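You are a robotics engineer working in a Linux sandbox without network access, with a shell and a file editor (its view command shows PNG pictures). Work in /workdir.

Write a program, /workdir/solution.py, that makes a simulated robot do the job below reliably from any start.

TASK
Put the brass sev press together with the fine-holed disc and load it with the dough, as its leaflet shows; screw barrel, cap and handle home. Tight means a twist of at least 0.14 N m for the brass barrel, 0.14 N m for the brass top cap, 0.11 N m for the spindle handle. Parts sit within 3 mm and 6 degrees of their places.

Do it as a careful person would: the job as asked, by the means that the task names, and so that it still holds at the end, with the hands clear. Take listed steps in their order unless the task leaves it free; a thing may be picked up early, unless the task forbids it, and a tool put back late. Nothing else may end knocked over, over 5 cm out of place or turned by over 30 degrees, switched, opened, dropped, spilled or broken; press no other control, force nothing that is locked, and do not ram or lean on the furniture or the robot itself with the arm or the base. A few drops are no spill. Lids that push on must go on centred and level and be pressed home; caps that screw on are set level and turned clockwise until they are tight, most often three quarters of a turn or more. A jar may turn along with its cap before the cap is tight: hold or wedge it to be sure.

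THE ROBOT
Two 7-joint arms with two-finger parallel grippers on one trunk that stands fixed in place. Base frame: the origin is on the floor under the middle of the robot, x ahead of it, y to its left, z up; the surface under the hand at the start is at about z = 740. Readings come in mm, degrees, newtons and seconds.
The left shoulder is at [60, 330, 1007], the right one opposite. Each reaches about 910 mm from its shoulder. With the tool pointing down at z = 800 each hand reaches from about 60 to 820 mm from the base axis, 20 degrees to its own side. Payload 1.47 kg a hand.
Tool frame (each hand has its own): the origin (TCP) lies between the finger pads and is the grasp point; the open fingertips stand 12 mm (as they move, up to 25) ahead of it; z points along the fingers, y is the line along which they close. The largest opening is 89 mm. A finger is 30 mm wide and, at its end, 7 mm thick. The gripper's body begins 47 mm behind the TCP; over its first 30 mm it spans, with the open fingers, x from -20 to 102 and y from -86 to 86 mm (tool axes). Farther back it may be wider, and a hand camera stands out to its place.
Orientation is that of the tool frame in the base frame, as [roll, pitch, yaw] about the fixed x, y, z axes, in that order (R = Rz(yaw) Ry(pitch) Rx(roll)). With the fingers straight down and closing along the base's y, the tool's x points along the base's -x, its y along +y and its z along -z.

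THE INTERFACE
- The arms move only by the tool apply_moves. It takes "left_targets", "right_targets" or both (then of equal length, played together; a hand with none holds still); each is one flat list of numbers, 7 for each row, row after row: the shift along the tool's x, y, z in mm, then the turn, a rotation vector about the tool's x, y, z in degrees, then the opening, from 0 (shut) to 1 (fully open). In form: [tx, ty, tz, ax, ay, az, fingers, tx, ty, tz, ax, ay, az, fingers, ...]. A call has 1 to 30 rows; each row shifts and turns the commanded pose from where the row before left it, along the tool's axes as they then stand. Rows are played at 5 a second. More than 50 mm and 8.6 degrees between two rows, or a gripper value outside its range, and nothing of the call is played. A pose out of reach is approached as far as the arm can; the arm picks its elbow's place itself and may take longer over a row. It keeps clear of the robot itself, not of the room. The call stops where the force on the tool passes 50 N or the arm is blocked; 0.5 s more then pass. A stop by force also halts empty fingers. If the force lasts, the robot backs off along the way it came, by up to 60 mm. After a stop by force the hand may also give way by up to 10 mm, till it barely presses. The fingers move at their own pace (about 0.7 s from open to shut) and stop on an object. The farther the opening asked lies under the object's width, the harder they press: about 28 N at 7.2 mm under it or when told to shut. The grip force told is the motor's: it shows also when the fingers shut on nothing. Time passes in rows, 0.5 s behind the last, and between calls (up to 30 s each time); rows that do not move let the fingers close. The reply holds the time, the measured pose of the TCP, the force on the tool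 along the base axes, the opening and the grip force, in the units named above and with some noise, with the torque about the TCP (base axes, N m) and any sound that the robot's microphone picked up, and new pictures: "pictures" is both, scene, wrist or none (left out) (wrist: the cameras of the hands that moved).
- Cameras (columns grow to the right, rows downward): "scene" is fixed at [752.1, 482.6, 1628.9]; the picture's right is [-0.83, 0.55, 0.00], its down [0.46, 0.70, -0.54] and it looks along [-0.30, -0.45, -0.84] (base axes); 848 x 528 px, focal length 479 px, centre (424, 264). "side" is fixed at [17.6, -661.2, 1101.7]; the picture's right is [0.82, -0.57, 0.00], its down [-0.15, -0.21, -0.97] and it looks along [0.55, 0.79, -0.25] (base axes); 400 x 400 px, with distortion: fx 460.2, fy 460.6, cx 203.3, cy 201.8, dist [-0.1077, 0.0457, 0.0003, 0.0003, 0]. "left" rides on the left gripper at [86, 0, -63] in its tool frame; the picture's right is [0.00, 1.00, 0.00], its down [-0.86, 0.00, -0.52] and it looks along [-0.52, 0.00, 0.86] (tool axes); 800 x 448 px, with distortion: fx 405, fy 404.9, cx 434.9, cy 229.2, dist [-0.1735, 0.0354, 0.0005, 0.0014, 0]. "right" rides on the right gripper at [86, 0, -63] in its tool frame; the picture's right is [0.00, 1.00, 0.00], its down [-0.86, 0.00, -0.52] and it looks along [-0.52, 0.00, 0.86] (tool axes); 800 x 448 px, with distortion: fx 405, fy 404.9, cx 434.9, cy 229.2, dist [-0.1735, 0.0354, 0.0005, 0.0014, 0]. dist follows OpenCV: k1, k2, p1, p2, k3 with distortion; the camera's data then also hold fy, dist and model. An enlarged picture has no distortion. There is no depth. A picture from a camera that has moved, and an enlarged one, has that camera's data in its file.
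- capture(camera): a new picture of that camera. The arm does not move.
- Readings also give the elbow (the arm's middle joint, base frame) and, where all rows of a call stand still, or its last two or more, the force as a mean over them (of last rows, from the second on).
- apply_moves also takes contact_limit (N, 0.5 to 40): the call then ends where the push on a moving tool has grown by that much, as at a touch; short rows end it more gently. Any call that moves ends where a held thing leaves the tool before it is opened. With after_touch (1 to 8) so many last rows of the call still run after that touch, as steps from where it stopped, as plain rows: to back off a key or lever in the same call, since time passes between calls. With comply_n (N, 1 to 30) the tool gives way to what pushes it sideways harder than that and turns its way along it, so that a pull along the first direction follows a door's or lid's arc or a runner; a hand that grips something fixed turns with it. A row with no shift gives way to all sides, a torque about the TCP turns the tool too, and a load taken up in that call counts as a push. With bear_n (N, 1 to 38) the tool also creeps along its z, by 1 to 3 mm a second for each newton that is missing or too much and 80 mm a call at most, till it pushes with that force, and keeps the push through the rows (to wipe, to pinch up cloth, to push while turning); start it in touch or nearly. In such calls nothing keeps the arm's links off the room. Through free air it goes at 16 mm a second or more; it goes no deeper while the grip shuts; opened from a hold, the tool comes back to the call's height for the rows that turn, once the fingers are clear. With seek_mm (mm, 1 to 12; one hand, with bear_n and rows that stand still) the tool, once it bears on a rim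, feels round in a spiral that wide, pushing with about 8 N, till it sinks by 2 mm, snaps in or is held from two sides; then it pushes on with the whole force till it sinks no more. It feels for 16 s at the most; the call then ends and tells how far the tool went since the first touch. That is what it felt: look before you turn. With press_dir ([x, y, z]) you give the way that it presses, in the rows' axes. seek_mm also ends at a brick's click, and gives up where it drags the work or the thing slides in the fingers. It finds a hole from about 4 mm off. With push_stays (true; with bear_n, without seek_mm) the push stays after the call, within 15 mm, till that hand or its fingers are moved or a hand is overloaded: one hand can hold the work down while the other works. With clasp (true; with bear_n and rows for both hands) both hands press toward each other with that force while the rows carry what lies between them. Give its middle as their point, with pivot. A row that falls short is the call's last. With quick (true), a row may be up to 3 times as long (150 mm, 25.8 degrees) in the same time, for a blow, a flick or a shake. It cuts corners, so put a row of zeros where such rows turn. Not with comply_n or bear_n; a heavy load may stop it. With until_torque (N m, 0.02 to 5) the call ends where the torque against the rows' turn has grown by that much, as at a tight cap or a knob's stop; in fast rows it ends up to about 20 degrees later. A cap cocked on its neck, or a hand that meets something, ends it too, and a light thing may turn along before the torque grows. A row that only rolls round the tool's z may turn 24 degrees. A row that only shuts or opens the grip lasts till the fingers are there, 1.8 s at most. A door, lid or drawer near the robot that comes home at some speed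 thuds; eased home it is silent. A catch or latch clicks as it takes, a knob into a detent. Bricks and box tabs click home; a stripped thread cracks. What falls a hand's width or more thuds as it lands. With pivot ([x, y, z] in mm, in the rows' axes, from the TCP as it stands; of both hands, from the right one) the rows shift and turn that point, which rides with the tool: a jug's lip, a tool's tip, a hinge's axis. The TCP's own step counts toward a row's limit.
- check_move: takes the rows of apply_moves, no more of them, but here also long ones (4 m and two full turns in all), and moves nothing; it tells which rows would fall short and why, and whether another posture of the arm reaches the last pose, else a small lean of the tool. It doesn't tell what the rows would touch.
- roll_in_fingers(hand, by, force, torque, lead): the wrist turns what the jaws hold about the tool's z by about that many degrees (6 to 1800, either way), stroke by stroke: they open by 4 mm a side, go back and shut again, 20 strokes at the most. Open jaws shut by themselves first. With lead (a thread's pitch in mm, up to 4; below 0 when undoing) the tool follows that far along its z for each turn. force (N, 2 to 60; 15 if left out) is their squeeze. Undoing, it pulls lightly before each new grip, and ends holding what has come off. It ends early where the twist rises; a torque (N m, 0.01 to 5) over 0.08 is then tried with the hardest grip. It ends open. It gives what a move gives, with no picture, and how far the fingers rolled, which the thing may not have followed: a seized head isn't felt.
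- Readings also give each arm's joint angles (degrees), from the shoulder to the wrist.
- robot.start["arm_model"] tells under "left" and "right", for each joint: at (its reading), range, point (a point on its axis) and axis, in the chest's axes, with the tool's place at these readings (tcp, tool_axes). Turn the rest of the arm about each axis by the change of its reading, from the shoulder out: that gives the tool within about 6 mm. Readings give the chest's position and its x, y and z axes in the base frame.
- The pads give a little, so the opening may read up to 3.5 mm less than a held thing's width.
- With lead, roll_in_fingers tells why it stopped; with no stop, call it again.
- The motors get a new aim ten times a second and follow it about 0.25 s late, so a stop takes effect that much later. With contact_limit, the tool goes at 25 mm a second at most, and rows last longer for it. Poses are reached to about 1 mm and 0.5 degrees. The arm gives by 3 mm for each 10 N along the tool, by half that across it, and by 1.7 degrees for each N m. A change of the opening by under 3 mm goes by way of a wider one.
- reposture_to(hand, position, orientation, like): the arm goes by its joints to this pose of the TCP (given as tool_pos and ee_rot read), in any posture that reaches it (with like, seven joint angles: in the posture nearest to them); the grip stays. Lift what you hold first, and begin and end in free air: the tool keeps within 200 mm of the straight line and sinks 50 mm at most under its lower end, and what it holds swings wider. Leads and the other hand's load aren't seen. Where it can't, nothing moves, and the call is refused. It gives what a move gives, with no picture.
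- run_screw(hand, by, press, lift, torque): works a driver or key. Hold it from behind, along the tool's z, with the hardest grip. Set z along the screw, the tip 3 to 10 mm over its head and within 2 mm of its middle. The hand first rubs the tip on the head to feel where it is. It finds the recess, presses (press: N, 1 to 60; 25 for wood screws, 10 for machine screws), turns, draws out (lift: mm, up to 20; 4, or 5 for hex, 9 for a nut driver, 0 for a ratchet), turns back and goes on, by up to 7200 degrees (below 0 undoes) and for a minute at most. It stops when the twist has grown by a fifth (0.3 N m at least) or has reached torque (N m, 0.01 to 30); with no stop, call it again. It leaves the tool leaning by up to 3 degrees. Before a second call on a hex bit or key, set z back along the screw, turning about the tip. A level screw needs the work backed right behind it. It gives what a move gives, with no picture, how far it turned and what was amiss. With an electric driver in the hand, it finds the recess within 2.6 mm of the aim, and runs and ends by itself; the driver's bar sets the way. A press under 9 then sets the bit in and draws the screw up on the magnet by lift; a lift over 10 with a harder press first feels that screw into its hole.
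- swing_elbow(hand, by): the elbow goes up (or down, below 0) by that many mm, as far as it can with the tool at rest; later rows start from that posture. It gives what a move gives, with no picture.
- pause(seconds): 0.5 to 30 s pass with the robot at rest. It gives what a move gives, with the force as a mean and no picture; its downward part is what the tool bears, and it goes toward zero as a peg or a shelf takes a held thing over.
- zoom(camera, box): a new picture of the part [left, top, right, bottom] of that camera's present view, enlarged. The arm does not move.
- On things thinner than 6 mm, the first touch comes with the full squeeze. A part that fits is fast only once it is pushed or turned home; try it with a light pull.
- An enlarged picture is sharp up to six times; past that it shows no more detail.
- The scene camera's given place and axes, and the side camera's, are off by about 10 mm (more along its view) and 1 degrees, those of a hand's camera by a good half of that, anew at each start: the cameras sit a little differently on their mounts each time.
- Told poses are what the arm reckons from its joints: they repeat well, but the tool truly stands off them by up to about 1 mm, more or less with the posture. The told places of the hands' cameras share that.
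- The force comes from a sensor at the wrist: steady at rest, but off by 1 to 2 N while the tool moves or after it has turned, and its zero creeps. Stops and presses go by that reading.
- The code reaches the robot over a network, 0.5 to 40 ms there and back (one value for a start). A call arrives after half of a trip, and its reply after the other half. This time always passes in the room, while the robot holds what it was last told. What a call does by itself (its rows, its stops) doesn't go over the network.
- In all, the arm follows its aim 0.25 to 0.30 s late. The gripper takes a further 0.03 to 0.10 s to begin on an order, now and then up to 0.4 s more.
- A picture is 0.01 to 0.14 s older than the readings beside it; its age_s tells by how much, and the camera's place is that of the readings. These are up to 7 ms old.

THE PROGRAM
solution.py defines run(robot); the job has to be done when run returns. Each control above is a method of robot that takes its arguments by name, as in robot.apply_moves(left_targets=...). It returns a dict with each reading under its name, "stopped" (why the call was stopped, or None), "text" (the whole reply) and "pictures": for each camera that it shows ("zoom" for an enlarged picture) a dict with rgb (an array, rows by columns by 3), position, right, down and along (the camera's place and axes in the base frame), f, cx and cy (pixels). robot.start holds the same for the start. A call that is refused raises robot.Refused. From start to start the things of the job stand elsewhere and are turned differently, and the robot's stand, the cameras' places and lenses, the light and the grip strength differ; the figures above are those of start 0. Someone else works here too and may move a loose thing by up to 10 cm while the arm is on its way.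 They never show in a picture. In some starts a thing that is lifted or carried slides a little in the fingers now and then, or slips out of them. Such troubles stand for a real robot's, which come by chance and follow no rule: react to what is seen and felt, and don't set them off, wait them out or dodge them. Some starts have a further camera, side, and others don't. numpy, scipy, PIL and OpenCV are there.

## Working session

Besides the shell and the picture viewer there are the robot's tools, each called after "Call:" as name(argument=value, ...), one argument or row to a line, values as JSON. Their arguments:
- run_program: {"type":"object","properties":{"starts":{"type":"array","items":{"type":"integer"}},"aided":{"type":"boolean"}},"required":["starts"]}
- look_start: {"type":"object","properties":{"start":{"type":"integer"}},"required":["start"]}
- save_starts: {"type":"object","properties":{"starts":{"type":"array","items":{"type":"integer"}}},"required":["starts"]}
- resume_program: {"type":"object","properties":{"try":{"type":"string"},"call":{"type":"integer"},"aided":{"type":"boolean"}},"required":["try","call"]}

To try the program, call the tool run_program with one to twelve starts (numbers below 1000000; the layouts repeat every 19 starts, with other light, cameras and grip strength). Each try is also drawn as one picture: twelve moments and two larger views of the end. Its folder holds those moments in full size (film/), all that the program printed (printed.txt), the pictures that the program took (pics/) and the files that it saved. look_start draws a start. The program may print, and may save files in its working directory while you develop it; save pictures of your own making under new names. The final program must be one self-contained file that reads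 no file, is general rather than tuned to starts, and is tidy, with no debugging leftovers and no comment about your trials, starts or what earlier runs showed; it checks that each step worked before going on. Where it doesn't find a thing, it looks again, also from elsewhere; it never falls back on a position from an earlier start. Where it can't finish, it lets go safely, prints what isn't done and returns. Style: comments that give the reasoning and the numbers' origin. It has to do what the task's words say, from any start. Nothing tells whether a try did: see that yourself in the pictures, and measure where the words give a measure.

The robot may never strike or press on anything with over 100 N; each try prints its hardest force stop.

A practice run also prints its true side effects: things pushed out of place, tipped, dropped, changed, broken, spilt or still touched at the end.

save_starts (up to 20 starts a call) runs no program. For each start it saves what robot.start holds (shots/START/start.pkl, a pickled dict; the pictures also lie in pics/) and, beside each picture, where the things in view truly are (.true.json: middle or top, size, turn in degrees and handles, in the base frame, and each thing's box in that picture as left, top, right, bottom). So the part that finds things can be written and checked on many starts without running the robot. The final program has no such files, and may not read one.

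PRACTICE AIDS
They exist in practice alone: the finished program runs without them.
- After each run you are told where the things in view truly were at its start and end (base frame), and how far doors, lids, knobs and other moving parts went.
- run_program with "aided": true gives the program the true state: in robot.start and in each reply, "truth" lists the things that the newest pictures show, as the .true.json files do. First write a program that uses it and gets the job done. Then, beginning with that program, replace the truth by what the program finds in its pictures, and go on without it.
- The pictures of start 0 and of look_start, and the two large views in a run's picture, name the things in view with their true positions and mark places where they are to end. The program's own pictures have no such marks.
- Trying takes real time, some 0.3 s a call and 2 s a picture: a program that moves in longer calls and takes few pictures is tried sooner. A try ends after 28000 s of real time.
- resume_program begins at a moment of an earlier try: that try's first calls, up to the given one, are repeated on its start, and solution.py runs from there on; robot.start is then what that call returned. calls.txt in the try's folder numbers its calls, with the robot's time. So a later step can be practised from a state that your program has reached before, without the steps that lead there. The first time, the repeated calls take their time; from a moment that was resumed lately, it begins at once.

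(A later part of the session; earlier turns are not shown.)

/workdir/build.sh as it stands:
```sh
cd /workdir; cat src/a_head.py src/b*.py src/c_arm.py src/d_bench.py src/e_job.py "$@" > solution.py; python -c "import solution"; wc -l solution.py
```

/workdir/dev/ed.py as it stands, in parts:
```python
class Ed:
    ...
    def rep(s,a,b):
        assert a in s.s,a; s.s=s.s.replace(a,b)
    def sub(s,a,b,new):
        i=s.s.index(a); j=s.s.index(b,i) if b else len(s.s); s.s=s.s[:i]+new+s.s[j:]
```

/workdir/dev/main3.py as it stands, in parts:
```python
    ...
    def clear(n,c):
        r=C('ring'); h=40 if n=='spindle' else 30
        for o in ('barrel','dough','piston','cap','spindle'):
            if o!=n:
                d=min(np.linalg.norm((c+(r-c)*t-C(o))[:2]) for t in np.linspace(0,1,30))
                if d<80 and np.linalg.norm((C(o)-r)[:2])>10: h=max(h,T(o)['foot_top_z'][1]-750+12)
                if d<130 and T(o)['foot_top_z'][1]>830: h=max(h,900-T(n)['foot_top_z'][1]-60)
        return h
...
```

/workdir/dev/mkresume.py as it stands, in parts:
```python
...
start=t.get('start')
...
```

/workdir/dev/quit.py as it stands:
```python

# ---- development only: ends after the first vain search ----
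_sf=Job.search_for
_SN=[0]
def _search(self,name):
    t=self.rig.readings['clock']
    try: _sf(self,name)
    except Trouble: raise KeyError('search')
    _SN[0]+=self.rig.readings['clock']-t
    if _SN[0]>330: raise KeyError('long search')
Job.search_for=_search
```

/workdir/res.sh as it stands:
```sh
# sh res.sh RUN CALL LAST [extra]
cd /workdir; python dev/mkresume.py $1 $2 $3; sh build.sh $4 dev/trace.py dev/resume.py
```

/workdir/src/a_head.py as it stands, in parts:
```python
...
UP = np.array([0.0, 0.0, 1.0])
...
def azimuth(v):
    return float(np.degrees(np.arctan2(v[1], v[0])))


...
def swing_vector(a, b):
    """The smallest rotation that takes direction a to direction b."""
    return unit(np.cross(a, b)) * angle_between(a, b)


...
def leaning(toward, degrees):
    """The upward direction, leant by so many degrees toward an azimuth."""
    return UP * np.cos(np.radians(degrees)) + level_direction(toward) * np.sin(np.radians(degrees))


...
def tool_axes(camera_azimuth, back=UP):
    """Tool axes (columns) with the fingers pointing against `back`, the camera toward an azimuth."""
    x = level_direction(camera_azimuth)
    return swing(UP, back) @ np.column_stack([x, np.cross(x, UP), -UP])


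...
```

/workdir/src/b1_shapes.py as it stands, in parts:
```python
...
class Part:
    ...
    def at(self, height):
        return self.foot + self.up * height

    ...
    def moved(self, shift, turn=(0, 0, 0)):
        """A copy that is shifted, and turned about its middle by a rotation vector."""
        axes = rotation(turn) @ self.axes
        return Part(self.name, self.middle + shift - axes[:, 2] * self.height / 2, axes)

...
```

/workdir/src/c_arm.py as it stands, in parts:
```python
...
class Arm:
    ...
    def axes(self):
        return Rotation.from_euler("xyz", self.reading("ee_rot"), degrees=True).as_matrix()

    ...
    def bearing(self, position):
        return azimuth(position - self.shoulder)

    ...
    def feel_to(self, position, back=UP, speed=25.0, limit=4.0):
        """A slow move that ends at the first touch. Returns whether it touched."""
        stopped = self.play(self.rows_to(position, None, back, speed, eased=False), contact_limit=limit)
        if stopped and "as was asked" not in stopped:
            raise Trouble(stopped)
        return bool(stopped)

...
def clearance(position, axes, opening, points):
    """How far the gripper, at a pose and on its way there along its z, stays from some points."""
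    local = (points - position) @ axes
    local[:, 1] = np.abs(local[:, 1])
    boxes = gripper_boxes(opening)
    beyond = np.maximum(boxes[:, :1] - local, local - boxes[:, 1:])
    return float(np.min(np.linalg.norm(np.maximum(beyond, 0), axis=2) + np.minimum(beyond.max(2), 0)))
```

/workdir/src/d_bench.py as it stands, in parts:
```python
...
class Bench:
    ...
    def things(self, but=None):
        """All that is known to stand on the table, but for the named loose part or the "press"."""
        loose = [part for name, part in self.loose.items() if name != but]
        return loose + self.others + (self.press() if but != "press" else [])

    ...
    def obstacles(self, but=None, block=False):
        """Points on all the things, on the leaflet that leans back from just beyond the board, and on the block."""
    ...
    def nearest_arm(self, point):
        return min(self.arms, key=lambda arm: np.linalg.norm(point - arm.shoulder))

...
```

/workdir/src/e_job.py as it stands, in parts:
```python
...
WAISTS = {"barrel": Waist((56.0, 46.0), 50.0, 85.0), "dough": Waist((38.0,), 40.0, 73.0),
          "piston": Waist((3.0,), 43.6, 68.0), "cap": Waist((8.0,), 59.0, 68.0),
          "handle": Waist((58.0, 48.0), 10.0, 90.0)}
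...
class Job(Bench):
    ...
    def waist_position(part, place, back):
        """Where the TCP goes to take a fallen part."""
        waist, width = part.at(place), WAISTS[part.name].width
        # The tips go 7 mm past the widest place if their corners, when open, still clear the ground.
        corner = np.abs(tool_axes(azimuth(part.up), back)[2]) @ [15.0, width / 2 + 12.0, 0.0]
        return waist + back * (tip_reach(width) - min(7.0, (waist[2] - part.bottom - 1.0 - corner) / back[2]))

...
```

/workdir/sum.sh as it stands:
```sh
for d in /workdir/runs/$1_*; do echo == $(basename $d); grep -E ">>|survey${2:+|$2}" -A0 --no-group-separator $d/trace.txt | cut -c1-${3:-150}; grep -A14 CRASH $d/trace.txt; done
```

Call:
run_program(
  starts=[172,173,174,175,176,177,178,179,180,181,182,183],
  aided=true,
)

```text
start 172: the program ran to its end; ended at 644 s after 445 calls; force stops 0; side effects: none; picture: runs/044_start172/film.png
truly, at the start (base frame, mm): brass foot ring middle [554.0, 25.0, 775.0], turned 151.0 degrees; fine-holed disc middle [532.0, 258.0, 763.0], turned -90.0 degrees; gram dough roll middle [564.0, 129.0, 780.0], turned 11.0 degrees; brass piston middle [486.0, -276.0, 762.0], turned -144.0 degrees; brass barrel middle [648.0, 137.0, 797.0], turned 168.0 degrees; brass top cap middle [693.0, -109.0, 760.0], turned -47.0 degrees; spindle handle middle [583.0, -252.0, 802.0], turned -90.0 degrees; star disc middle [442.0, 257.0, 763.0], turned -90.0 degrees; slotted disc middle [487.0, 168.0, 763.0], turned -90.0 degrees; blue board middle [512.0, 8.0, 760.0], turned -90.0 degrees
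truly, at the end (base frame, mm): brass foot ring middle [554.0, 32.0, 775.0], turned 148.0 degrees; fine-holed disc middle [554.0, 31.0, 773.0], turned -125.0 degrees; gram dough roll middle [555.0, 32.0, 804.0], turned 18.0 degrees; brass piston middle [554.0, 33.0, 847.0], turned -140.0 degrees; brass barrel middle [554.0, 32.0, 822.0], turned 161.0 degrees; brass top cap middle [554.0, 32.0, 871.0], turned -65.0 degrees; spindle handle middle [554.0, 32.0, 914.0], turned -101.0 degrees; star disc middle [442.0, 258.0, 763.0], turned -90.0 degrees; slotted disc middle [487.0, 168.0, 763.0], turned -90.0 degrees; saffron napkin middle [583.0, -512.0, 760.0], its own corners [[673.0, -438.0, 741.0], [564.0, -467.0, 741.0], [514.0, -500.0, 741.0], [633.0, -579.0, 744.0]], 23% lying open

start 173: the program ran to its end; ended at 634 s after 424 calls; force stops 0; side effects: none; picture: runs/044_start173/film.png
truly, at the start (base frame, mm): brass foot ring middle [509.0, -27.0, 775.0], turned 174.0 degrees; fine-holed disc middle [485.0, 250.0, 763.0], turned -90.0 degrees; gram dough roll middle [405.0, -233.0, 780.0], turned 55.0 degrees; brass piston middle [614.0, -197.0, 762.0], turned 127.0 degrees; brass barrel middle [600.0, 101.0, 797.0], turned -116.0 degrees; brass top cap middle [331.0, 48.0, 763.0], turned -123.0 degrees; spindle handle middle [535.0, -260.0, 802.0], turned -90.0 degrees; slotted disc middle [440.0, 160.0, 763.0], turned -90.0 degrees; star disc middle [395.0, 250.0, 763.0], turned -90.0 degrees; blue board middle [465.0, 0.0, 760.0], turned -90.0 degrees; saffron napkin middle [533.0, -512.0, 760.0], its own corners [[623.0, -437.0, 741.0], [514.0, -467.0, 741.0], [464.0, -500.0, 741.0], [584.0, -579.0, 744.0]], 23%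 lying open
truly, at the end (base frame, mm): brass foot ring middle [501.0, -15.0, 775.0], turned 154.0 degrees; fine-holed disc middle [501.0, -15.0, 773.0], turned -106.0 degrees; gram dough roll middle [501.0, -16.0, 804.0], turned 36.0 degrees; brass piston middle [501.0, -15.0, 847.0], turned 105.0 degrees; brass barrel middle [501.0, -15.0, 822.0], turned -131.0 degrees; brass top cap middle [501.0, -15.0, 871.0], turned -158.0 degrees; spindle handle middle [501.0, -15.0, 914.0], turned -97.0 degrees; star disc middle [395.0, 250.0, 763.0], turned -90.0 degrees; slotted disc middle [440.0, 160.0, 763.0], turned -90.0 degrees; saffron napkin middle [533.0, -512.0, 760.0], its own corners [[623.0, -437.0, 741.0], [514.0, -467.0, 741.0], [464.0, -500.0, 741.0], [584.0, -579.0, 744.0]], 23% lying open

start 174: the program ran to its end; ended at 675 s after 454 calls; force stops 0; side effects: none; picture: runs/044_start174/film.png
truly, at the start (base frame, mm): brass foot ring middle [477.0, 9.0, 775.0], turned 178.0 degrees; fine-holed disc middle [431.0, 287.0, 763.0], turned -90.0 degrees; gram dough roll middle [323.0, -267.0, 780.0], turned 33.0 degrees; brass piston middle [237.0, -73.0, 761.0], turned -93.0 degrees; brass barrel middle [361.0, -52.0, 797.0], turned -42.0 degrees; brass top cap middle [268.0, 101.0, 763.0], turned -168.0 degrees; spindle handle middle [485.0, -223.0, 802.0], turned -90.0 degrees; slotted disc middle [387.0, 196.0, 763.0], turned -90.0 degrees; blue board middle [413.0, 36.0, 760.0], turned -90.0 degrees; star disc middle [341.0, 286.0, 763.0], turned -90.0 degrees; sev press leaflet middle [758.0, 200.0, 873.0], turned -76.0 degrees; saffron napkin middle [483.0, -462.0, 760.0], its own corners [[573.0, -387.0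, 741.0], [464.0, -417.0, 741.0], [414.0, -450.0, 741.0], [534.0, -529.0, 744.0]], 23% lying open
truly, at the end (base frame, mm): brass foot ring middle [475.0, 15.0, 775.0], turned 139.0 degrees; fine-holed disc middle [475.0, 14.0, 773.0], turned -131.0 degrees; gram dough roll middle [474.0, 16.0, 804.0], turned -14.0 degrees; brass piston middle [474.0, 15.0, 847.0], turned -126.0 degrees; brass barrel middle [475.0, 15.0, 822.0], turned -85.0 degrees; brass top cap middle [475.0, 15.0, 871.0], turned 157.0 degrees; spindle handle middle [475.0, 15.0, 914.0], turned -115.0 degrees; star disc middle [341.0, 286.0, 763.0], turned -90.0 degrees; saffron napkin middle [483.0, -462.0, 760.0], its own corners [[573.0, -387.0, 741.0], [464.0, -417.0, 741.0], [414.0, -450.0, 741.0], [534.0, -529.0, 744.0]], 23% lying open; slotted disc middle [387.0, 196.0, 763.0], turned -90.0 degrees

start 175: the program ran to its end; ended at 637 s after 452 calls; force stops 0; side effects: none; picture: runs/044_start175/film.png
truly, at the start (base frame, mm): brass foot ring middle [474.0, 142.0, 775.0], turned 95.0 degrees; fine-holed disc middle [433.0, 354.0, 763.0], turned -90.0 degrees; gram dough roll middle [288.0, -110.0, 780.0], turned 9.0 degrees; brass piston middle [283.0, -179.0, 762.0], turned -127.0 degrees; brass barrel middle [305.0, 62.0, 797.0], turned -1.0 degrees; brass top cap middle [556.0, -223.0, 761.0], turned 59.0 degrees; spindle handle middle [485.0, -156.0, 802.0], turned -90.0 degrees; slotted disc middle [388.0, 264.0, 763.0], turned -90.0 degrees; blue board middle [414.0, 104.0, 760.0], turned -90.0 degrees; saffron napkin middle [483.0, -412.0, 760.0], its own corners [[573.0, -337.0, 741.0], [464.0, -367.0, 741.0], [414.0, -400.0,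 741.0], [534.0, -479.0, 744.0]], 23% lying open; star disc middle [343.0, 354.0, 763.0], turned -90.0 degrees
truly, at the end (base frame, mm): brass foot ring middle [468.0, 143.0, 775.0], turned 95.0 degrees; fine-holed disc middle [468.0, 143.0, 773.0], turned -89.0 degrees; gram dough roll middle [468.0, 144.0, 804.0], turned -8.0 degrees; brass piston middle [467.0, 144.0, 847.0], turned -147.0 degrees; brass barrel middle [468.0, 143.0, 822.0], turned 2.0 degrees; brass top cap middle [468.0, 143.0, 871.0], turned 48.0 degrees; spindle handle middle [468.0, 143.0, 914.0], turned -94.0 degrees; star disc middle [343.0, 354.0, 763.0], turned -90.0 degrees; saffron napkin middle [483.0, -412.0, 760.0], its own corners [[573.0, -337.0, 741.0], [464.0, -367.0, 741.0], [414.0, -400.0, 741.0], [534.0, -479.0, 744.0]], 23% lying open; slotted disc middle [388.0, 264.0, 763.0], turned -90.0 degrees; blue board middle [414.0, 104.0, 760.0], turned -90.0 degrees

start 176: the program ran to its end; ended at 648 s after 442 calls; force stops 0; side effects: none; picture: runs/044_start176/film.png
truly, at the start (base frame, mm): brass foot ring middle [552.0, 27.0, 775.0], turned -5.0 degrees; fine-holed disc middle [535.0, 250.0, 763.0], turned -90.0 degrees; gram dough roll middle [646.0, 57.0, 780.0], turned 113.0 degrees; brass piston middle [653.0, -134.0, 762.0], turned 50.0 degrees; brass barrel middle [418.0, 96.0, 797.0], turned -77.0 degrees; brass top cap middle [473.0, -155.0, 763.0], turned -33.0 degrees; spindle handle middle [585.0, -260.0, 802.0], turned -90.0 degrees; slotted disc middle [490.0, 160.0, 763.0], turned -90.0 degrees; star disc middle [445.0, 250.0, 763.0], turned -90.0 degrees; blue board middle [515.0, 0.0, 760.0], turned -90.0 degrees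; sev press leaflet middle [832.0, 190.0, 873.0], turned -85.0 degrees
truly, at the end (base frame, mm): brass foot ring middle [513.0, -23.0, 775.0], turned -42.0 degrees; fine-holed disc middle [513.0, -24.0, 773.0], turned -121.0 degrees; gram dough roll middle [512.0, -22.0, 804.0], turned 77.0 degrees; brass piston middle [513.0, -24.0, 847.0], turned 24.0 degrees; brass barrel middle [513.0, -23.0, 822.0], turned -113.0 degrees; brass top cap middle [513.0, -23.0, 871.0], turned -58.0 degrees; spindle handle middle [513.0, -23.0, 914.0], turned -104.0 degrees; star disc middle [445.0, 250.0, 763.0], turned -90.0 degrees; slotted disc middle [490.0, 160.0, 763.0], turned -90.0 degrees; saffron napkin middle [583.0, -512.0, 760.0], its own corners [[673.0, -438.0, 741.0], [564.0, -467.0, 741.0], [514.0, -500.0, 741.0], [633.0, -579.0, 744.0]], 23% lying open

start 177: the program ran to its end; ended at 701 s after 463 calls; force stops 0; side effects: none; picture: runs/044_start177/film.png
truly, at the start (base frame, mm): brass foot ring middle [455.0, 80.0, 775.0], turned 139.0 degrees; fine-holed disc middle [415.0, 316.0, 763.0], turned -88.0 degrees; gram dough roll middle [564.0, -117.0, 780.0], turned 48.0 degrees; brass piston middle [464.0, -102.0, 762.0], turned -169.0 degrees; brass barrel middle [285.0, 20.0, 797.0], turned -164.0 degrees; brass top cap middle [283.0, 202.0, 763.0], turned -137.0 degrees; spindle handle middle [482.0, -192.0, 802.0], turned -88.0 degrees; slotted disc middle [373.0, 225.0, 763.0], turned -88.0 degrees; blue board middle [403.0, 66.0, 760.0], turned -88.0 degrees; star disc middle [325.0, 313.0, 763.0], turned -88.0 degrees; saffron napkin middle [483.0, -462.0, 760.0], its own corners [[573.0, -387.0, 741.0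], [464.0, -417.0, 741.0], [414.0, -450.0, 741.0], [534.0, -529.0, 744.0]], 23% lying open
truly, at the end (base frame, mm): brass foot ring middle [443.0, 91.0, 775.0], turned 130.0 degrees; fine-holed disc middle [442.0, 91.0, 773.0], turned -97.0 degrees; gram dough roll middle [443.0, 90.0, 804.0], turned 41.0 degrees; brass piston middle [442.0, 91.0, 847.0], turned -171.0 degrees; brass barrel middle [443.0, 91.0, 822.0], turned -172.0 degrees; brass top cap middle [443.0, 91.0, 871.0], turned -158.0 degrees; spindle handle middle [443.0, 91.0, 914.0], turned -98.0 degrees; star disc middle [325.0, 313.0, 763.0], turned -88.0 degrees; slotted disc middle [373.0, 225.0, 763.0], turned -88.0 degrees; saffron napkin middle [483.0, -462.0, 760.0], its own corners [[573.0, -387.0, 741.0], [464.0, -417.0, 741.0], [414.0, -450.0, 741.0], [534.0, -529.0, 744.0]], 23% lying open; blue board middle [403.0, 66.0, 760.0], turned -88.0 degrees

start 178: the program ran to its end; ended at 644 s after 438 calls; force stops 0; side effects: none; picture: runs/044_start178/film.png
truly, at the start (base frame, mm): brass foot ring middle [501.0, -11.0, 775.0], turned -130.0 degrees; fine-holed disc middle [468.0, 267.0, 763.0], turned -88.0 degrees; gram dough roll middle [376.0, -262.0, 780.0], turned 149.0 degrees; brass piston middle [390.0, -6.0, 762.0], turned 126.0 degrees; brass barrel middle [514.0, 177.0, 797.0], turned 123.0 degrees; brass top cap middle [636.0, -223.0, 762.0], turned 39.0 degrees; spindle handle middle [533.0, -241.0, 802.0], turned -88.0 degrees; slotted disc middle [426.0, 176.0, 763.0], turned -88.0 degrees; star disc middle [378.0, 264.0, 763.0], turned -88.0 degrees; blue board middle [455.0, 16.0, 760.0], turned -88.0 degrees; saffron napkin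 middle [533.0, -462.0, 760.0], its own corners [[623.0, -387.0, 741.0], [514.0, -417.0, 741.0], [464.0, -450.0, 741.0], [584.0, -529.0, 744.0]], 23% lying open
truly, at the end (base frame, mm): brass foot ring middle [481.0, 31.0, 775.0], turned -170.0 degrees; fine-holed disc middle [480.0, 30.0, 773.0], turned -175.0 degrees; gram dough roll middle [481.0, 30.0, 804.0], turned 109.0 degrees; brass piston middle [480.0, 31.0, 847.0], turned 54.0 degrees; brass barrel middle [481.0, 31.0, 822.0], turned 84.0 degrees; brass top cap middle [481.0, 31.0, 871.0], turned 4.0 degrees; spindle handle middle [481.0, 31.0, 914.0], turned -113.0 degrees; star disc middle [378.0, 264.0, 763.0], turned -88.0 degrees; saffron napkin middle [533.0, -462.0, 760.0], its own corners [[623.0, -387.0, 741.0], [514.0, -417.0, 741.0], [464.0, -450.0, 741.0], [584.0, -529.0, 744.0]], 23% lying open; slotted disc middle [426.0, 176.0, 763.0], turned -88.0 degrees

start 179: the program ran to its end; ended at 631 s after 432 calls; force stops 0; side effects: none; picture: runs/044_start179/film.png
truly, at the start (base frame, mm): brass foot ring middle [472.0, 95.0, 775.0], turned 142.0 degrees; fine-holed disc middle [485.0, 350.0, 763.0], turned -90.0 degrees; gram dough roll middle [348.0, -153.0, 780.0], turned -141.0 degrees; brass piston middle [474.0, -65.0, 762.0], turned 125.0 degrees; brass barrel middle [605.0, 228.0, 797.0], turned 99.0 degrees; brass top cap middle [579.0, -56.0, 763.0], turned -19.0 degrees; spindle handle middle [535.0, -160.0, 802.0], turned -90.0 degrees; slotted disc middle [440.0, 260.0, 763.0], turned -90.0 degrees; blue board middle [465.0, 100.0, 760.0], turned -90.0 degrees; star disc middle [395.0, 350.0, 763.0], turned -90.0 degrees; sev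 press leaflet middle [777.0, 215.0, 873.0], turned -93.0 degrees
truly, at the end (base frame, mm): brass foot ring middle [472.0, 101.0, 775.0], turned 122.0 degrees; fine-holed disc middle [472.0, 102.0, 773.0], turned -115.0 degrees; gram dough roll middle [472.0, 101.0, 804.0], turned -138.0 degrees; brass piston middle [472.0, 101.0, 847.0], turned 127.0 degrees; brass barrel middle [472.0, 101.0, 822.0], turned 80.0 degrees; brass top cap middle [472.0, 101.0, 871.0], turned -26.0 degrees; spindle handle middle [472.0, 101.0, 914.0], turned -94.0 degrees; star disc middle [395.0, 350.0, 763.0], turned -90.0 degrees; slotted disc middle [440.0, 260.0, 763.0], turned -90.0 degrees; saffron napkin middle [533.0, -412.0, 760.0], its own corners [[623.0, -337.0, 741.0], [514.0, -367.0, 741.0], [464.0, -400.0, 741.0], [584.0, -479.0, 744.0]], 23% lying open; blue board middle [466.0, 101.0, 760.0], turned -90.0 degrees

start 180: the program ran to its end; ended at 637 s after 418 calls; force stops 0; side effects: none; picture: runs/044_start180/film.png
truly, at the start (base frame, mm): brass foot ring middle [536.0, -29.0, 775.0], turned 165.0 degrees; fine-holed disc middle [523.0, 240.0, 763.0], turned -90.0 degrees; gram dough roll middle [528.0, -263.0, 780.0], turned -72.0 degrees; brass piston middle [375.0, -56.0, 762.0], turned 6.0 degrees; brass barrel middle [608.0, 250.0, 797.0], turned 30.0 degrees; brass top cap middle [669.0, -71.0, 763.0], turned 178.0 degrees; spindle handle middle [574.0, -269.0, 802.0], turned -90.0 degrees; slotted disc middle [478.0, 150.0, 763.0], turned -90.0 degrees; star disc middle [433.0, 240.0, 763.0], turned -90.0 degrees; blue board middle [503.0, -10.0, 760.0], turned -90.0 degrees; saffron napkin middle [583.0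, -512.0, 760.0], its own corners [[673.0, -437.0, 741.0], [564.0, -467.0, 741.0], [514.0, -500.0, 741.0], [634.0, -579.0, 744.0]], 23% lying open
truly, at the end (base frame, mm): brass foot ring middle [538.0, -26.0, 775.0], turned 146.0 degrees; fine-holed disc middle [538.0, -26.0, 773.0], turned -105.0 degrees; gram dough roll middle [539.0, -24.0, 804.0], turned -82.0 degrees; brass piston middle [538.0, -26.0, 847.0], turned -10.0 degrees; brass barrel middle [538.0, -26.0, 822.0], turned 12.0 degrees; brass top cap middle [538.0, -26.0, 871.0], turned 163.0 degrees; spindle handle middle [538.0, -26.0, 914.0], turned -96.0 degrees; star disc middle [433.0, 240.0, 763.0], turned -90.0 degrees; slotted disc middle [478.0, 150.0, 763.0], turned -90.0 degrees; saffron napkin middle [583.0, -512.0, 760.0], its own corners [[673.0, -437.0, 741.0], [564.0, -467.0, 741.0], [514.0, -500.0, 741.0], [634.0, -579.0, 744.0]], 23% lying open

start 181: the program ran to its end; ended at 682 s after 394 calls; force stops 0; side effects: none; picture: runs/044_start181/film.png
truly, at the start (base frame, mm): brass foot ring middle [468.0, 118.0, 775.0], turned -45.0 degrees; fine-holed disc middle [418.0, 357.0, 763.0], turned -88.0 degrees; gram dough roll middle [423.0, -4.0, 780.0], turned 151.0 degrees; brass piston middle [245.0, -10.0, 762.0], turned 10.0 degrees; brass barrel middle [343.0, 67.0, 797.0], turned 34.0 degrees; brass top cap middle [463.0, 291.0, 763.0], turned 94.0 degrees; spindle handle middle [481.0, -151.0, 802.0], turned -88.0 degrees; slotted disc middle [375.0, 266.0, 763.0], turned -88.0 degrees; star disc middle [328.0, 355.0, 763.0], turned -88.0 degrees; blue board middle [404.0, 107.0, 760.0], turned -88.0 degrees
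truly, at the end (base frame, mm): brass foot ring middle [463.0, 120.0, 775.0], turned -56.0 degrees; fine-holed disc middle [463.0, 120.0, 773.0], turned -162.0 degrees; gram dough roll middle [464.0, 119.0, 804.0], turned 149.0 degrees; brass piston middle [464.0, 120.0, 847.0], turned 15.0 degrees; brass barrel middle [463.0, 120.0, 822.0], turned 18.0 degrees; brass top cap middle [437.0, 215.0, 763.0], turned 176.0 degrees; spindle handle middle [481.0, -151.0, 802.0], turned -88.0 degrees; star disc middle [328.0, 355.0, 763.0], turned -88.0 degrees; slotted disc middle [375.0, 266.0, 763.0], turned -88.0 degrees; saffron napkin middle [483.0, -412.0, 760.0], its own corners [[573.0, -337.0, 741.0], [464.0, -367.0, 741.0], [414.0, -400.0, 741.0], [534.0, -479.0, 744.0]], 23% lying open; blue board middle [405.0, 107.0, 760.0], turned -88.0 degrees

start 182: the program ran to its end; ended at 700 s after 482 calls; force stops 0; side effects: none; picture: runs/044_start182/film.png
truly, at the start (base frame, mm): brass foot ring middle [462.0, 67.0, 775.0], turned -143.0 degrees; fine-holed disc middle [485.0, 300.0, 763.0], turned -90.0 degrees; gram dough roll middle [613.0, -212.0, 780.0], turned -87.0 degrees; brass piston middle [619.0, -87.0, 762.0], turned -25.0 degrees; brass barrel middle [582.0, 249.0, 797.0], turned 132.0 degrees; brass top cap middle [361.0, 117.0, 763.0], turned 147.0 degrees; spindle handle middle [535.0, -210.0, 802.0], turned -90.0 degrees; slotted disc middle [440.0, 210.0, 763.0], turned -90.0 degrees; star disc middle [395.0, 300.0, 763.0], turned -90.0 degrees; blue board middle [465.0, 50.0, 760.0], turned -90.0 degrees
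truly, at the end (base frame, mm): brass foot ring middle [452.0, 72.0, 775.0], turned -155.0 degrees; fine-holed disc middle [452.0, 71.0, 773.0], turned -160.0 degrees; gram dough roll middle [452.0, 72.0, 804.0], turned -92.0 degrees; brass piston middle [453.0, 72.0, 847.0], turned -32.0 degrees; brass barrel middle [452.0, 72.0, 822.0], turned 66.0 degrees; brass top cap middle [452.0, 72.0, 871.0], turned 164.0 degrees; spindle handle middle [452.0, 72.0, 914.0], turned -92.0 degrees; star disc middle [395.0, 300.0, 763.0], turned -90.0 degrees; slotted disc middle [440.0, 210.0, 763.0], turned -90.0 degrees; saffron napkin middle [533.0, -462.0, 760.0], its own corners [[623.0, -388.0, 741.0], [514.0, -417.0, 741.0], [464.0, -450.0, 741.0], [583.0, -529.0, 744.0]], 23% lying open

start 183: the program ran to its end; ended at 648 s after 437 calls; force stops 0; side effects: none; picture: runs/044_start183/film.png
truly, at the start (base frame, mm): brass foot ring middle [510.0, 162.0, 775.0], turned 13.0 degrees; fine-holed disc middle [530.0, 407.0, 763.0], turned -89.0 degrees; gram dough roll middle [388.0, 81.0, 780.0], turned 143.0 degrees; brass piston middle [416.0, 188.0, 762.0], turned -34.0 degrees; brass barrel middle [609.0, 334.0, 797.0], turned 67.0 degrees; brass top cap middle [517.0, -21.0, 763.0], turned -10.0 degrees; spindle handle middle [585.0, -102.0, 802.0], turned -89.0 degrees; slotted disc middle [486.0, 317.0, 763.0], turned -89.0 degrees; star disc middle [440.0, 406.0, 763.0], turned -89.0 degrees; blue board middle [512.0, 157.0, 760.0], turned -89.0 degrees
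truly, at the end (base frame, mm): brass foot ring middle [508.0, 161.0, 775.0], turned -1.0 degrees; fine-holed disc middle [507.0, 162.0, 773.0], turned -139.0 degrees; gram dough roll middle [508.0, 159.0, 804.0], turned 123.0 degrees; brass piston middle [507.0, 161.0, 847.0], turned -21.0 degrees; brass barrel middle [508.0, 161.0, 822.0], turned 53.0 degrees; brass top cap middle [508.0, 161.0, 871.0], turned -21.0 degrees; spindle handle middle [508.0, 161.0, 914.0], turned -107.0 degrees; star disc middle [440.0, 406.0, 763.0], turned -89.0 degrees; slotted disc middle [486.0, 317.0, 763.0], turned -89.0 degrees; saffron napkin middle [583.0, -362.0, 760.0], its own corners [[673.0, -288.0, 741.0], [564.0, -317.0, 741.0], [514.0, -350.0, 741.0], [633.0, -429.0, 744.0]], 23% lying open
```

```bash
cd /workdir; sh sum.sh 044 | grep -vE "is home|survey|cpu|put together" | cut -c1-110;  grep -h "is home" runs/044_*/trace.txt | awk '{print $5,$10}' | sort | awk '{a[$1]=a[$1]" "$2} END{for(k in a) print k,a[k]}'; grep -h SOUND runs/044_*/trace.txt | cut -c1-140
```

```text
== 044_start172
152 225s >> Trouble with the dough: the dough is no longer between the fingers.
== 044_start173
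== 044_start174
== 044_start175
185 270s >> Trouble with the piston: stopped in row 7 (right hand): the held thing left the tool; the commande
== 044_start176
21 45s >> Looking for the ring again: the ring's rim wasn't felt where it was seen.
== 044_start177
92 135s >> Trouble with the barrel: stopped in row 3 (left hand): the held thing left the tool; the commanded 
213 322s >> Trouble with the cap: stopped in row 7 (left hand): the held thing left the tool; the commanded po
== 044_start178
53 78s >> Looking for the ring again: the ring is hard to make out.
== 044_start179
== 044_start180
== 044_start181
208 321s >> Trouble with the cap: stopped in row 6 (left hand): the held thing left the tool; the commanded po
249 400s >> Trouble with the cap: the hand touched something on its way down to the cap.
296 488s >> Trouble with the cap: the hand touched something on its way down to the cap.
344 583s >> Trouble with the cap: the hand touched something on its way down to the cap.
391 676s >> Trouble with the cap: the hand touched something on its way down to the cap.
392 680s >> Stopped: the cap could not be put in.
394 682s >> Not done: cap, handle.
== 044_start182
== 044_start183
barrel  0.23 0.24 0.24 0.26 0.33 0.38 0.43 0.45 0.45 0.45 0.46 0.47
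cap  0.24 0.34 0.42 0.43 0.43 0.44 0.46 0.47 0.47 0.47 0.49
handle  0.19 0.19 0.20 0.20 0.20 0.21 0.22 0.23 0.25 0.26 0.26
```

```bash
cd /workdir; awk '/install barrel/,/install dough/' runs/044_start182/trace.txt | grep -E "twist|is home|rec barrel|close_on|move|lower" | cut -c1-100; echo; awk '$1>=200 && $1<=236' runs/044_start181/trace.txt | cut -c1-130
```

```text
87 125s move l [583.0,249.0,925.0] lean0 h60 elbow1279 [-3, 14, 13, 107, -4, 60, 63]
88 125s   rec barrel[581.3,249.5,749.9] t0 s0.84 e[-0.6,0.6,-0.2]
91 131s   rec barrel[581.3,250.1,750.5] t0 s0.92 e[-0.6,1.2,0.4]
95 135s close_on left 49.50 [-0.2,-0.1,105.1] w65
96 136s move l [582.0,250.0,905.0] lean0 h60 elbow1277 [-5, 15, 15, 109, -5, 57, 64]
98 139s move l [463.0,68.0,905.0] lean0 h80 elbow1293 [9, 6, 25, 121, -3, 53, 82]
99 139s   rec barrel[462.6,68.0,795.1] t0 s0.85 e[-0.5,1.3,0.0]
100 140s move l [462.0,69.0,924.0] lean0 h80 elbow1295 [9, 5, 25, 119, -2, 56, 81]
101 142s move l [474.0,174.0,1031.0] lean0 h111 elbow1304 [2, -7, 18, 114, 2, 73, 109]
104 146s move l [476.0,411.0,1030.0] lean0 h79 elbow1305 [-11, -11, 0, 118, 0, 73, 79]
109 151s move l [606.0,329.0,1030.0] lean0 h0 elbow1280 [-5, 13, 5, 90, -1, 77, 1]
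113 157s move l [458.0,66.0,910.0] lean1 h30 elbow1294 [14, 5, 20, 121, -3, 54, 32]
114 157s   rec barrel[459.1,67.3,800.7] t1 s0.84 e[-0.3,0.9,-0.4]
119 163s lower_into True [460.9,67.0,889.2] 7.20
121 166s twist False [461.9,68.4,880.9] w-26 [-1.4,2.9,23.7] 0.02
122 168s twist False [462.6,68.4,880.5] w-84 [-1.0,1.2,24.5] -0.04
123 170s twist False [462.9,67.8,880.5] w-128 [-2.2,3.9,25.5] -0.11
126 174s move l [462.0,68.0,889.0] lean2 h-132 elbow1288 [0, 10, 34, 120, -5, 54, -129]
128 177s   rec barrel[459.9,67.3,778.5] t0 s0.89 e[0.0,0.7,0.4]
131 180s close_on left 50.10 [-0.5,-0.8,105.2] w133
133 184s twist False [460.2,67.9,880.0] w75 [-2.4,1.7,26.3] 0.06
134 186s twist False [460.1,68.1,879.7] w18 [-2.4,3.3,27.9] 0.07
135 188s twist False [460.3,68.7,879.3] w-40 [-0.8,2.1,27.4] 0.04
136 190s twist False [461.2,68.5,878.9] w-98 [-0.3,0.5,28.4] 0.00
137 191s twist False [461.4,68.0,878.7] w-128 [0.0,0.1,26.8] -0.04
140 195s move l [459.0,69.0,886.0] lean3 h-133 elbow1288 [0, 10, 34, 120, -6, 54, -129]
142 198s   rec barrel[457.9,68.8,776.9] t0 s0.88 e[-0.0,1.0,-0.2]
148 204s close_on left 50.10 [-0.9,-1.1,105.2] w133
150 208s twist False [458.0,68.9,878.4] w75 [-2.5,1.4,27.2] 0.05
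151 210s twist False [457.7,69.3,878.1] w18 [-2.0,1.5,25.9] 0.08
152 212s twist False [458.1,70.1,877.7] w-41 [-1.1,1.8,27.7] 0.04
153 214s twist False [459.3,69.6,877.4] w-98 [-1.4,0.6,28.2] -0.02
154 215s twist False [459.5,69.3,877.2] w-129 [0.3,-0.4,26.4] -0.01
157 219s move l [457.0,71.0,885.0] lean3 h-133 elbow1289 [0, 10, 34, 121, -5, 53, -130]
159 222s   rec barrel[456.3,70.2,775.5] t0 s0.88 e[-0.7,0.4,0.4]
164 228s close_on left 49.20 [-0.0,-0.1,104.9] w133
166 230s twist True [455.9,70.3,877.3] w123 [-1.5,0.6,1.1] 0.00
168 233s twist False [456.3,70.1,877.1] w117 [-5.7,3.3,39.0] 0.26
169 234s twist False [456.1,69.8,877.1] w111 [-3.2,-0.1,37.5] 0.39
170 236s twist False [455.7,68.0,877.4] w106 [-3.2,-1.2,37.4] 0.38
173 240s move l [455.0,71.0,885.0] lean1 h104 elbow1293 [19, 6, 14, 124, -1, 49, 105]
174 240s   rec barrel[454.9,70.0,775.4] t0 s0.89 e[0.0,0.2,0.3]
174 240s >> The barrel is home, twisted with 0.38 N m.

202 312s   rec cap[463.8,290.1,750.6] t0 s0.91 e[-0.2,0.2,0.6]
206 317s close_on left 21.30 [-0.0,-0.1,41.7] w58
206 317s -- bring_to_press
207 319s move l [464.0,291.0,925.0] lean0 h60 elbow1304 [19, -9, -13, 134, -3, 56, 62]
208 321s >> Trouble with the cap: stopped in row 6 (left hand): the held thing left the tool; the commanded pose is now the measur
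210 323s move l [464.0,119.0,955.0] lean0 h80 elbow1302 [28, -2, 0, 121, 0, 61, 80]
212 323s   rec cap[427.4,217.4,732.3] t3 s0.37 e[-10.1,2.7,-17.7]
213 323s   rec cap[433.8,214.0,762.0] t26 s0.41 e[2.5,-1.3,10.7]
214 328s move l [464.0,119.0,939.0] lean0 h80 elbow1301 [28, -1, 0, 123, 0, 58, 80]
215 328s   rec cap[462.4,115.3,856.3] t6 s0.29 e[26.7,-100.2,106.2]
216 335s move l [464.0,119.0,939.0] lean0 h-80 elbow1301 [27, -1, 0, 123, 0, 58, -80]
217 335s   rec cap[473.5,117.3,858.7] t8 s0.20 e[34.9,-98.3,108.6]
218 340s move l [464.0,119.0,939.0] lean0 h-1 elbow1301 [26, -1, 2, 122, 0, 58, -1]
219 340s   rec cap[460.6,119.0,848.5] t8 s0.21 e[23.3,-94.1,98.3]
219 340s   rec cap[491.7,145.7,889.1] t41 s0.30 e[58.4,-77.0,135.8]
219 340s inspect None
219 340s -- search_for cap
221 340s   rec cap[432.9,222.9,745.1] t2 s0.37 e[-4.6,7.9,-4.9]
222 340s   rec cap[426.2,228.5,744.1] t15 s0.33 e[-13.7,15.4,-6.4]
223 340s   rec cap[436.7,215.3,775.4] t180 s0.77 e[-0.3,0.3,-0.6]
224 356s move l [436.0,216.0,924.0] lean0 h110 elbow1305 [17, -12, 0, 137, 0, 55, 110]
225 356s   rec cap[436.6,213.9,774.9] t179 s0.90 e[-0.4,-1.2,-1.1]
225 356s -- pick_fallen cap[436.6,213.9,774.9] t179 s0.90 e[-0.4,-1.2,-1.1]
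228 366s move l [434.0,137.0,924.0] lean26 h-65 elbow1295 [30, 5, 8, 119, -22, 74, -44]
230 372s move l [436.0,177.0,925.0] lean26 h-70 elbow1299 [27, 1, 7, 124, -23, 72, -48]
232 382s move l [360.0,435.0,1030.0] lean0 h90 elbow1284 [-15, -32, -3, 136, -2, 76, 92]
233 385s move r [402.0,18.0,1030.0] lean0 h-120 elbow1298 [32, 2, 14, 104, 0, 74, 120]
235 385s   rec cap[441.3,232.4,750.8] t15 s0.24 e[1.3,18.8,0.4]
236 388s move r [402.0,-202.0,1030.0] lean0 h-111 elbow1298 [23, -22, -2, 128, -1, 74, 111]
```

View /workdir/runs/044_start181/film.png

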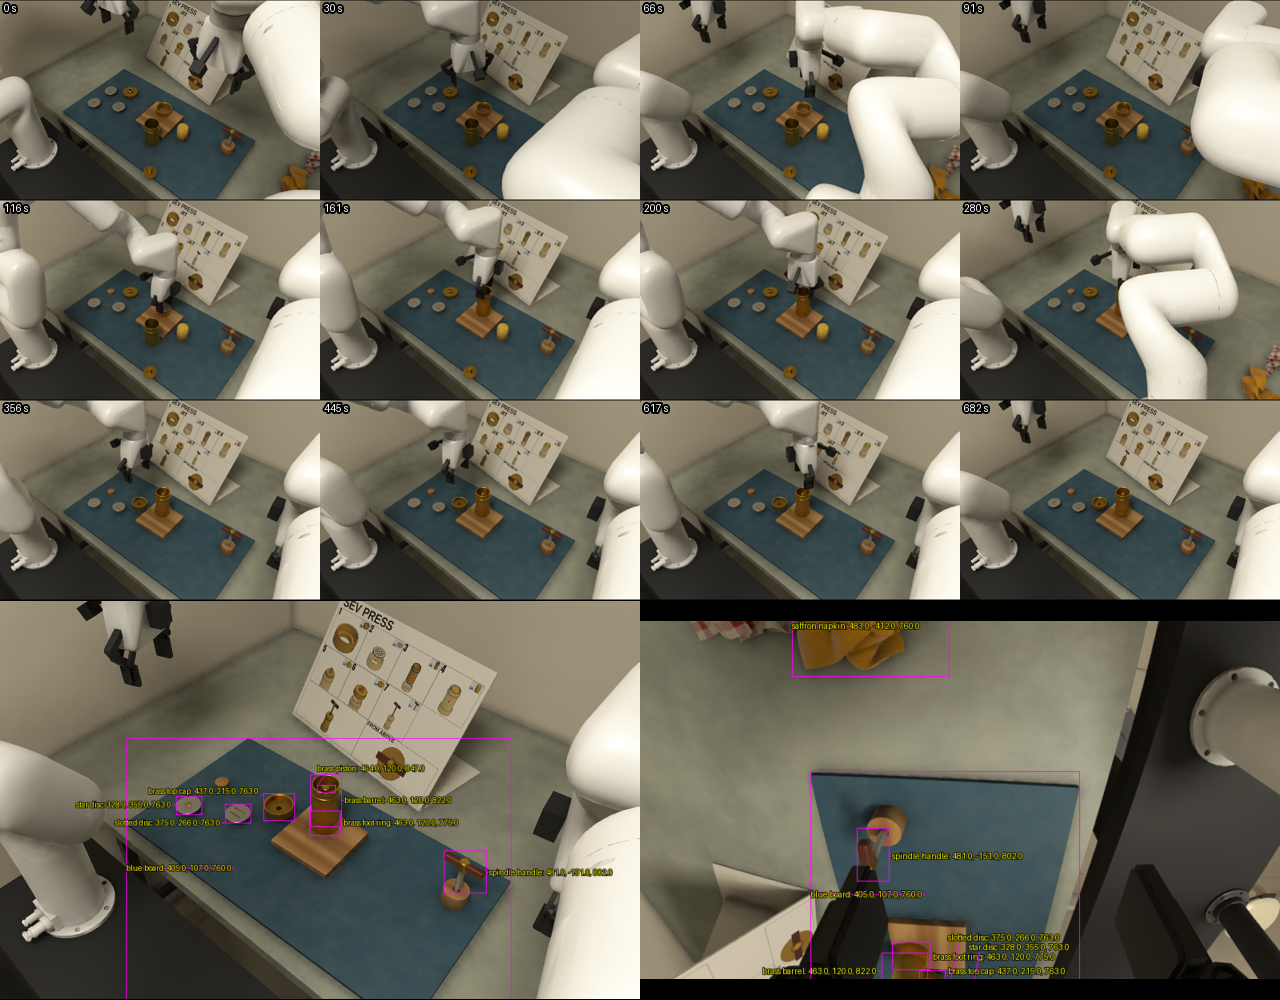

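```bash
cd /workdir/dev; python - <<'E'
from ed import Ed
with Ed('e_job') as e:
    e.rep('''    def waist_position(part, place, back):
        """Where the TCP goes to take a fallen part."""
        waist, width = part.at(place), WAISTS[part.name].width
''','''    def waist_position(part, place, axes):
        """Where the TCP goes to take a fallen part."""
        waist, width, back = part.at(place), WAISTS[part.name].width, -axes[:, 2]
''')
    e.rep("np.abs(tool_axes(azimuth(part.up), back)[2]) @","np.abs(axes[2]) @")
    e.rep('''        ends = [part, part.moved(0, part.axes[:, 0] * 180.0)] if part.name == "dough" else [part]
''','''        ends = [part, part.moved(0, part.axes[:, 0] * 180.0)] if part.name == "dough" else [part]
        # What stands on its head can be tipped to any side.
        if part.tilt > 170.0:
            ends = [part.moved(0, swing_vector(part.up, leaning(side, 179.0))) for side in range(0, 360, 20)]
''')
    e.rep("""            position = self.waist_position(end, place, back)
""","""            position = self.waist_position(end, place, tool_axes(top, back))
""")
    e.rep("room = min(clearance(position, tool_axes(top, back), opening, points), 12.0)","room = self.room(position, tool_axes(top, back), opening, points, 12.0)")
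    e.rep("arm.feel_to(self.waist_position(part, place, back), back, speed=8.0)","arm.feel_to(self.waist_position(part, place, arm.axes), back, speed=8.0)")
    e.rep("room = min(clearance(position, axes, arm.width + 20.0, points), 30.0)","room = self.room(position, axes, arm.width + 20.0, points, 30.0)")
    e.rep("""            # Something is no longer where it was seen.
""","""            self.touches.append(self.arm.axes)
            # Something may no longer be where it was seen.
""")
    e.rep("""        troubles = Counter()
""","""        troubles = Counter()
        self.touches.clear()
""")
with Ed('d_bench') as e:
    e.rep("""        for picture in robot.start["pictures"].values():
""","""        self.touches = []       # the tool's axes whenever it met something on its way to the part in turn
        for picture in robot.start["pictures"].values():
""")
    e.sub("    def clearest_heading(","    def nearest_arm(",'''    def room(self, position, axes, opening, points, enough):
        """The gripper's clearance, up to what is enough; less within 25 degrees of where it touched before."""
        touches = sum(Rotation.from_matrix(axes.T @ other).magnitude() < np.radians(25.0) for other in self.touches)
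        return min(clearance(position, axes, opening, points), enough) - 8.0 * touches

    def clearest_heading(self, position, opening, but=None, back=UP, near=0.0, headings=range(-120, 121, 10)):
        """The heading that keeps the gripper farthest from other things."""
        points = self.obstacles(but)
        return max(headings, key=lambda heading: -abs(heading - near) / 40 + self.room(
            position, tool_axes(heading + self.arm.bearing(position), back), opening, points, 25.0))

''')
E
cd /workdir; cat dev/ed.py; grep -n -A3 "def clearest_heading\|def nearest_arm" src/d_bench.py; sh res.sh 044_start181 208 cap dev/quit.py
```

```text
class Ed:
    def __init__(s,f): s.f='/workdir/src/%s.py'%f; s.s=open(s.f).read()
    def __enter__(s): return s
    def __exit__(s,t,*a):
        if t is None: open(s.f,'w').write(s.s)
    def rep(s,a,b):
        assert a in s.s,a; s.s=s.s.replace(a,b)
    def sub(s,a,b,new):
        i=s.s.index(a); j=s.s.index(b,i) if b else len(s.s); s.s=s.s[:i]+new+s.s[j:]
76:    def clearest_heading(self, position, opening, but=None, back=UP, near=0.0, headings=range(-120, 121, 10)):
77-        """The heading that keeps the gripper farthest from other things."""
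78-        points = self.obstacles(but)
79-        return max(headings, key=lambda heading: -abs(heading - near) / 40 + self.room(
--
82:    def nearest_arm(self, point):
83-        return min(self.arms, key=lambda arm: np.linalg.norm(point - arm.shoulder))
84-
85-    def park(self, arm):
state of call 206
1867 solution.py
```

```bash
cd /workdir; ls runs | tail -3; sed -n 206,210p runs/044_start181/calls.txt; tail -5 solution.py | cut -c1-100
```

```text
044_start181
044_start182
044_start183
206 316.6 s apply_moves
207 318.6 s apply_moves
208 320.7 s apply_moves
209 321.8 s apply_moves
210 322.8 s apply_moves
_LAST='cap'
def _build(j): _restore(j); _go(j)
Job.build=_build
_run2=run
def run(robot): _run2(_Proxy(robot))
```

Call:
resume_program(
  try="044_start181",
  call=208,
  aided=true,
)

```text
start 181: the program ran to its end; ended at 764 s after 225 calls; force stops 0; side effects: none; picture: runs/045_start181/film.png
truly, at the start (base frame, mm): brass foot ring middle [468.0, 118.0, 775.0], turned -45.0 degrees; fine-holed disc middle [418.0, 357.0, 763.0], turned -88.0 degrees; gram dough roll middle [423.0, -4.0, 780.0], turned 151.0 degrees; brass piston middle [245.0, -10.0, 762.0], turned 10.0 degrees; brass barrel middle [343.0, 67.0, 797.0], turned 34.0 degrees; brass top cap middle [463.0, 291.0, 763.0], turned 94.0 degrees; spindle handle middle [481.0, -151.0, 802.0], turned -88.0 degrees; slotted disc middle [375.0, 266.0, 763.0], turned -88.0 degrees; star disc middle [328.0, 355.0, 763.0], turned -88.0 degrees; blue board middle [404.0, 107.0, 760.0], turned -88.0 degrees
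truly, at the end (base frame, mm): brass foot ring middle [458.0, 120.0, 775.0], turned -57.0 degrees; fine-holed disc middle [459.0, 119.0, 773.0], turned -163.0 degrees; gram dough roll middle [459.0, 118.0, 804.0], turned 148.0 degrees; brass piston middle [459.0, 120.0, 847.0], turned 14.0 degrees; brass barrel middle [458.0, 120.0, 822.0], turned 17.0 degrees; brass top cap middle [458.0, 120.0, 871.0], turned -25.0 degrees; spindle handle middle [481.0, -151.0, 802.0], turned -88.0 degrees; star disc middle [328.0, 355.0, 763.0], turned -88.0 degrees; slotted disc middle [375.0, 266.0, 763.0], turned -88.0 degrees; saffron napkin middle [483.0, -412.0, 760.0], its own corners [[573.0, -337.0, 741.0], [464.0, -367.0, 741.0], [414.0, -400.0, 741.0], [534.0, -479.0, 744.0]], 23% lying open; blue board middle [405.0, 107.0, 760.0], turned -88.0 degrees
```

```bash
cd /workdir; grep -vE "twist|move|s0\.[0-5]" runs/045_start181/trace.txt | cut -c1-130 | head -50
```

```text
211 324s -- install cap
220 343s inspect None
220 343s -- search_for cap
224 343s   rec cap[437.1,215.4,775.5] t180 s0.75 e[-0.0,0.4,-0.5]
226 361s   rec cap[436.7,213.7,775.1] t179 s0.89 e[-0.3,-1.5,-0.9]
226 361s -- pick_fallen cap[436.7,213.7,775.1] t179 s0.89 e[-0.3,-1.5,-0.9]
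230 371s   rec cap[436.3,212.8,774.9] t179 s0.77 e[-0.7,-2.0,-1.1]
232 375s close_on left 58.90 [-3.5,-0.7,6.9] w57
232 375s -- put_down
241 399s -- search_for cap
251 407s   rec cap[293.0,90.3,774.6] t180 s0.78 e[-1.0,-1.8,-1.4]
253 420s   rec cap[294.5,91.0,775.1] t179 s0.85 e[0.4,-1.0,-0.8]
253 420s -- pick_fallen cap[294.5,91.0,775.1] t179 s0.85 e[0.4,-1.0,-0.8]
258 432s   rec cap[294.7,91.1,776.4] t180 s0.80 e[0.6,-0.9,0.4]
260 436s close_on left 58.90 [-4.7,0.0,8.3] w-3
260 436s -- put_down
269 461s -- search_for cap
275 466s   rec cap[340.6,189.2,774.3] t179 s0.91 e[-0.4,-0.9,-1.7]
277 478s   rec cap[340.6,189.5,775.1] t179 s0.83 e[-0.5,-0.6,-0.9]
277 478s -- pick_fallen cap[340.6,189.5,775.1] t179 s0.83 e[-0.5,-0.6,-0.9]
283 501s   rec cap[341.4,189.1,776.7] t180 s0.79 e[0.4,-0.9,0.7]
285 505s close_on right 58.90 [-3.5,-0.0,7.3] w80
285 505s -- put_down
296 533s -- search_for cap
309 552s   rec cap[343.7,108.9,776.2] t173 s0.77 e[-0.6,2.0,-0.6]
313 569s   rec cap[344.8,107.2,776.1] t172 s0.95 e[0.5,0.3,-0.8]
313 569s >> Trouble with the cap: the cap doesn't stay upright.
318 575s reposture (-0.20 -26.80 32.90 135.80 15.40 67.40 -123.80) [0.0,0.2,-0.2] None
320 576s   rec cap[344.6,107.1,776.0] t172 s0.95 e[0.4,0.2,-0.9]
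320 576s -- pick_fallen cap[344.6,107.1,776.0] t172 s0.95 e[0.4,0.2,-0.9]
325 586s   rec cap[344.1,106.7,777.4] t172 s0.77 e[-0.1,-0.3,0.5]
327 591s close_on left 58.30 [-1.9,-0.5,6.0] w-122
327 591s -- put_down
337 619s -- search_for cap
339 619s   rec cap[296.5,45.0,779.1] t90 s0.85 e[0.3,-0.4,-0.9]
341 624s reposture (-6.00 -42.00 50.60 135.50 32.10 76.90 39.80) [0.3,0.2,0.1] None
343 625s   rec cap[296.9,44.7,779.2] t90 s0.83 e[0.6,-0.6,-0.8]
343 625s -- pick_fallen cap[296.9,44.7,779.2] t90 s0.83 e[0.6,-0.6,-0.8]
348 633s   rec cap[296.3,45.0,779.9] t90 s0.94 e[-0.0,-0.3,-0.2]
350 637s close_on left 58.90 [-8.1,0.2,16.0] w55
350 637s -- put_down
359 659s -- search_for cap
361 659s   rec cap[310.0,49.4,749.2] t0 s0.98 e[-0.0,-0.6,-0.8]
363 662s reposture (-5.70 -41.50 50.40 135.70 31.50 76.00 40.20) [0.1,-0.2,-0.2] None
365 663s   rec cap[310.2,49.8,749.2] t0 s0.93 e[0.2,-0.2,-0.8]
368 670s   rec cap[309.9,50.4,750.1] t0 s0.94 e[-0.1,0.5,0.1]
371 674s close_on left 21.30 [0.3,-0.1,41.4] w41
371 674s -- bring_to_press
374 678s   rec cap[463.5,118.2,883.0] t0 s0.89 e[0.5,0.2,-0.0]
378 684s lower_into True [462.9,120.1,903.7] 6.60
```

```bash
cd /workdir/dev; python - <<'E'
from ed import Ed
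with Ed('e_job') as e:
    e.rep('''        lean = min(lean, WAISTS[part.name].most_lean) if lean > 40.0 else lean
''','''        if lean > 40.0:
            # Let go at over 62 degrees, it won't fall onto its foot. It is then set on its side, a
            # little past level, since the cap would otherwise rock over onto its head again.
            most_lean = WAISTS[part.name].most_lean
            lean = min(lean if lean < most_lean + 62.0 else lean - 92.0, most_lean)
''')
E
cd /workdir; sh res.sh 044_start181 208 cap dev/quit.py
```

```text
state of call 206
1871 solution.py
```

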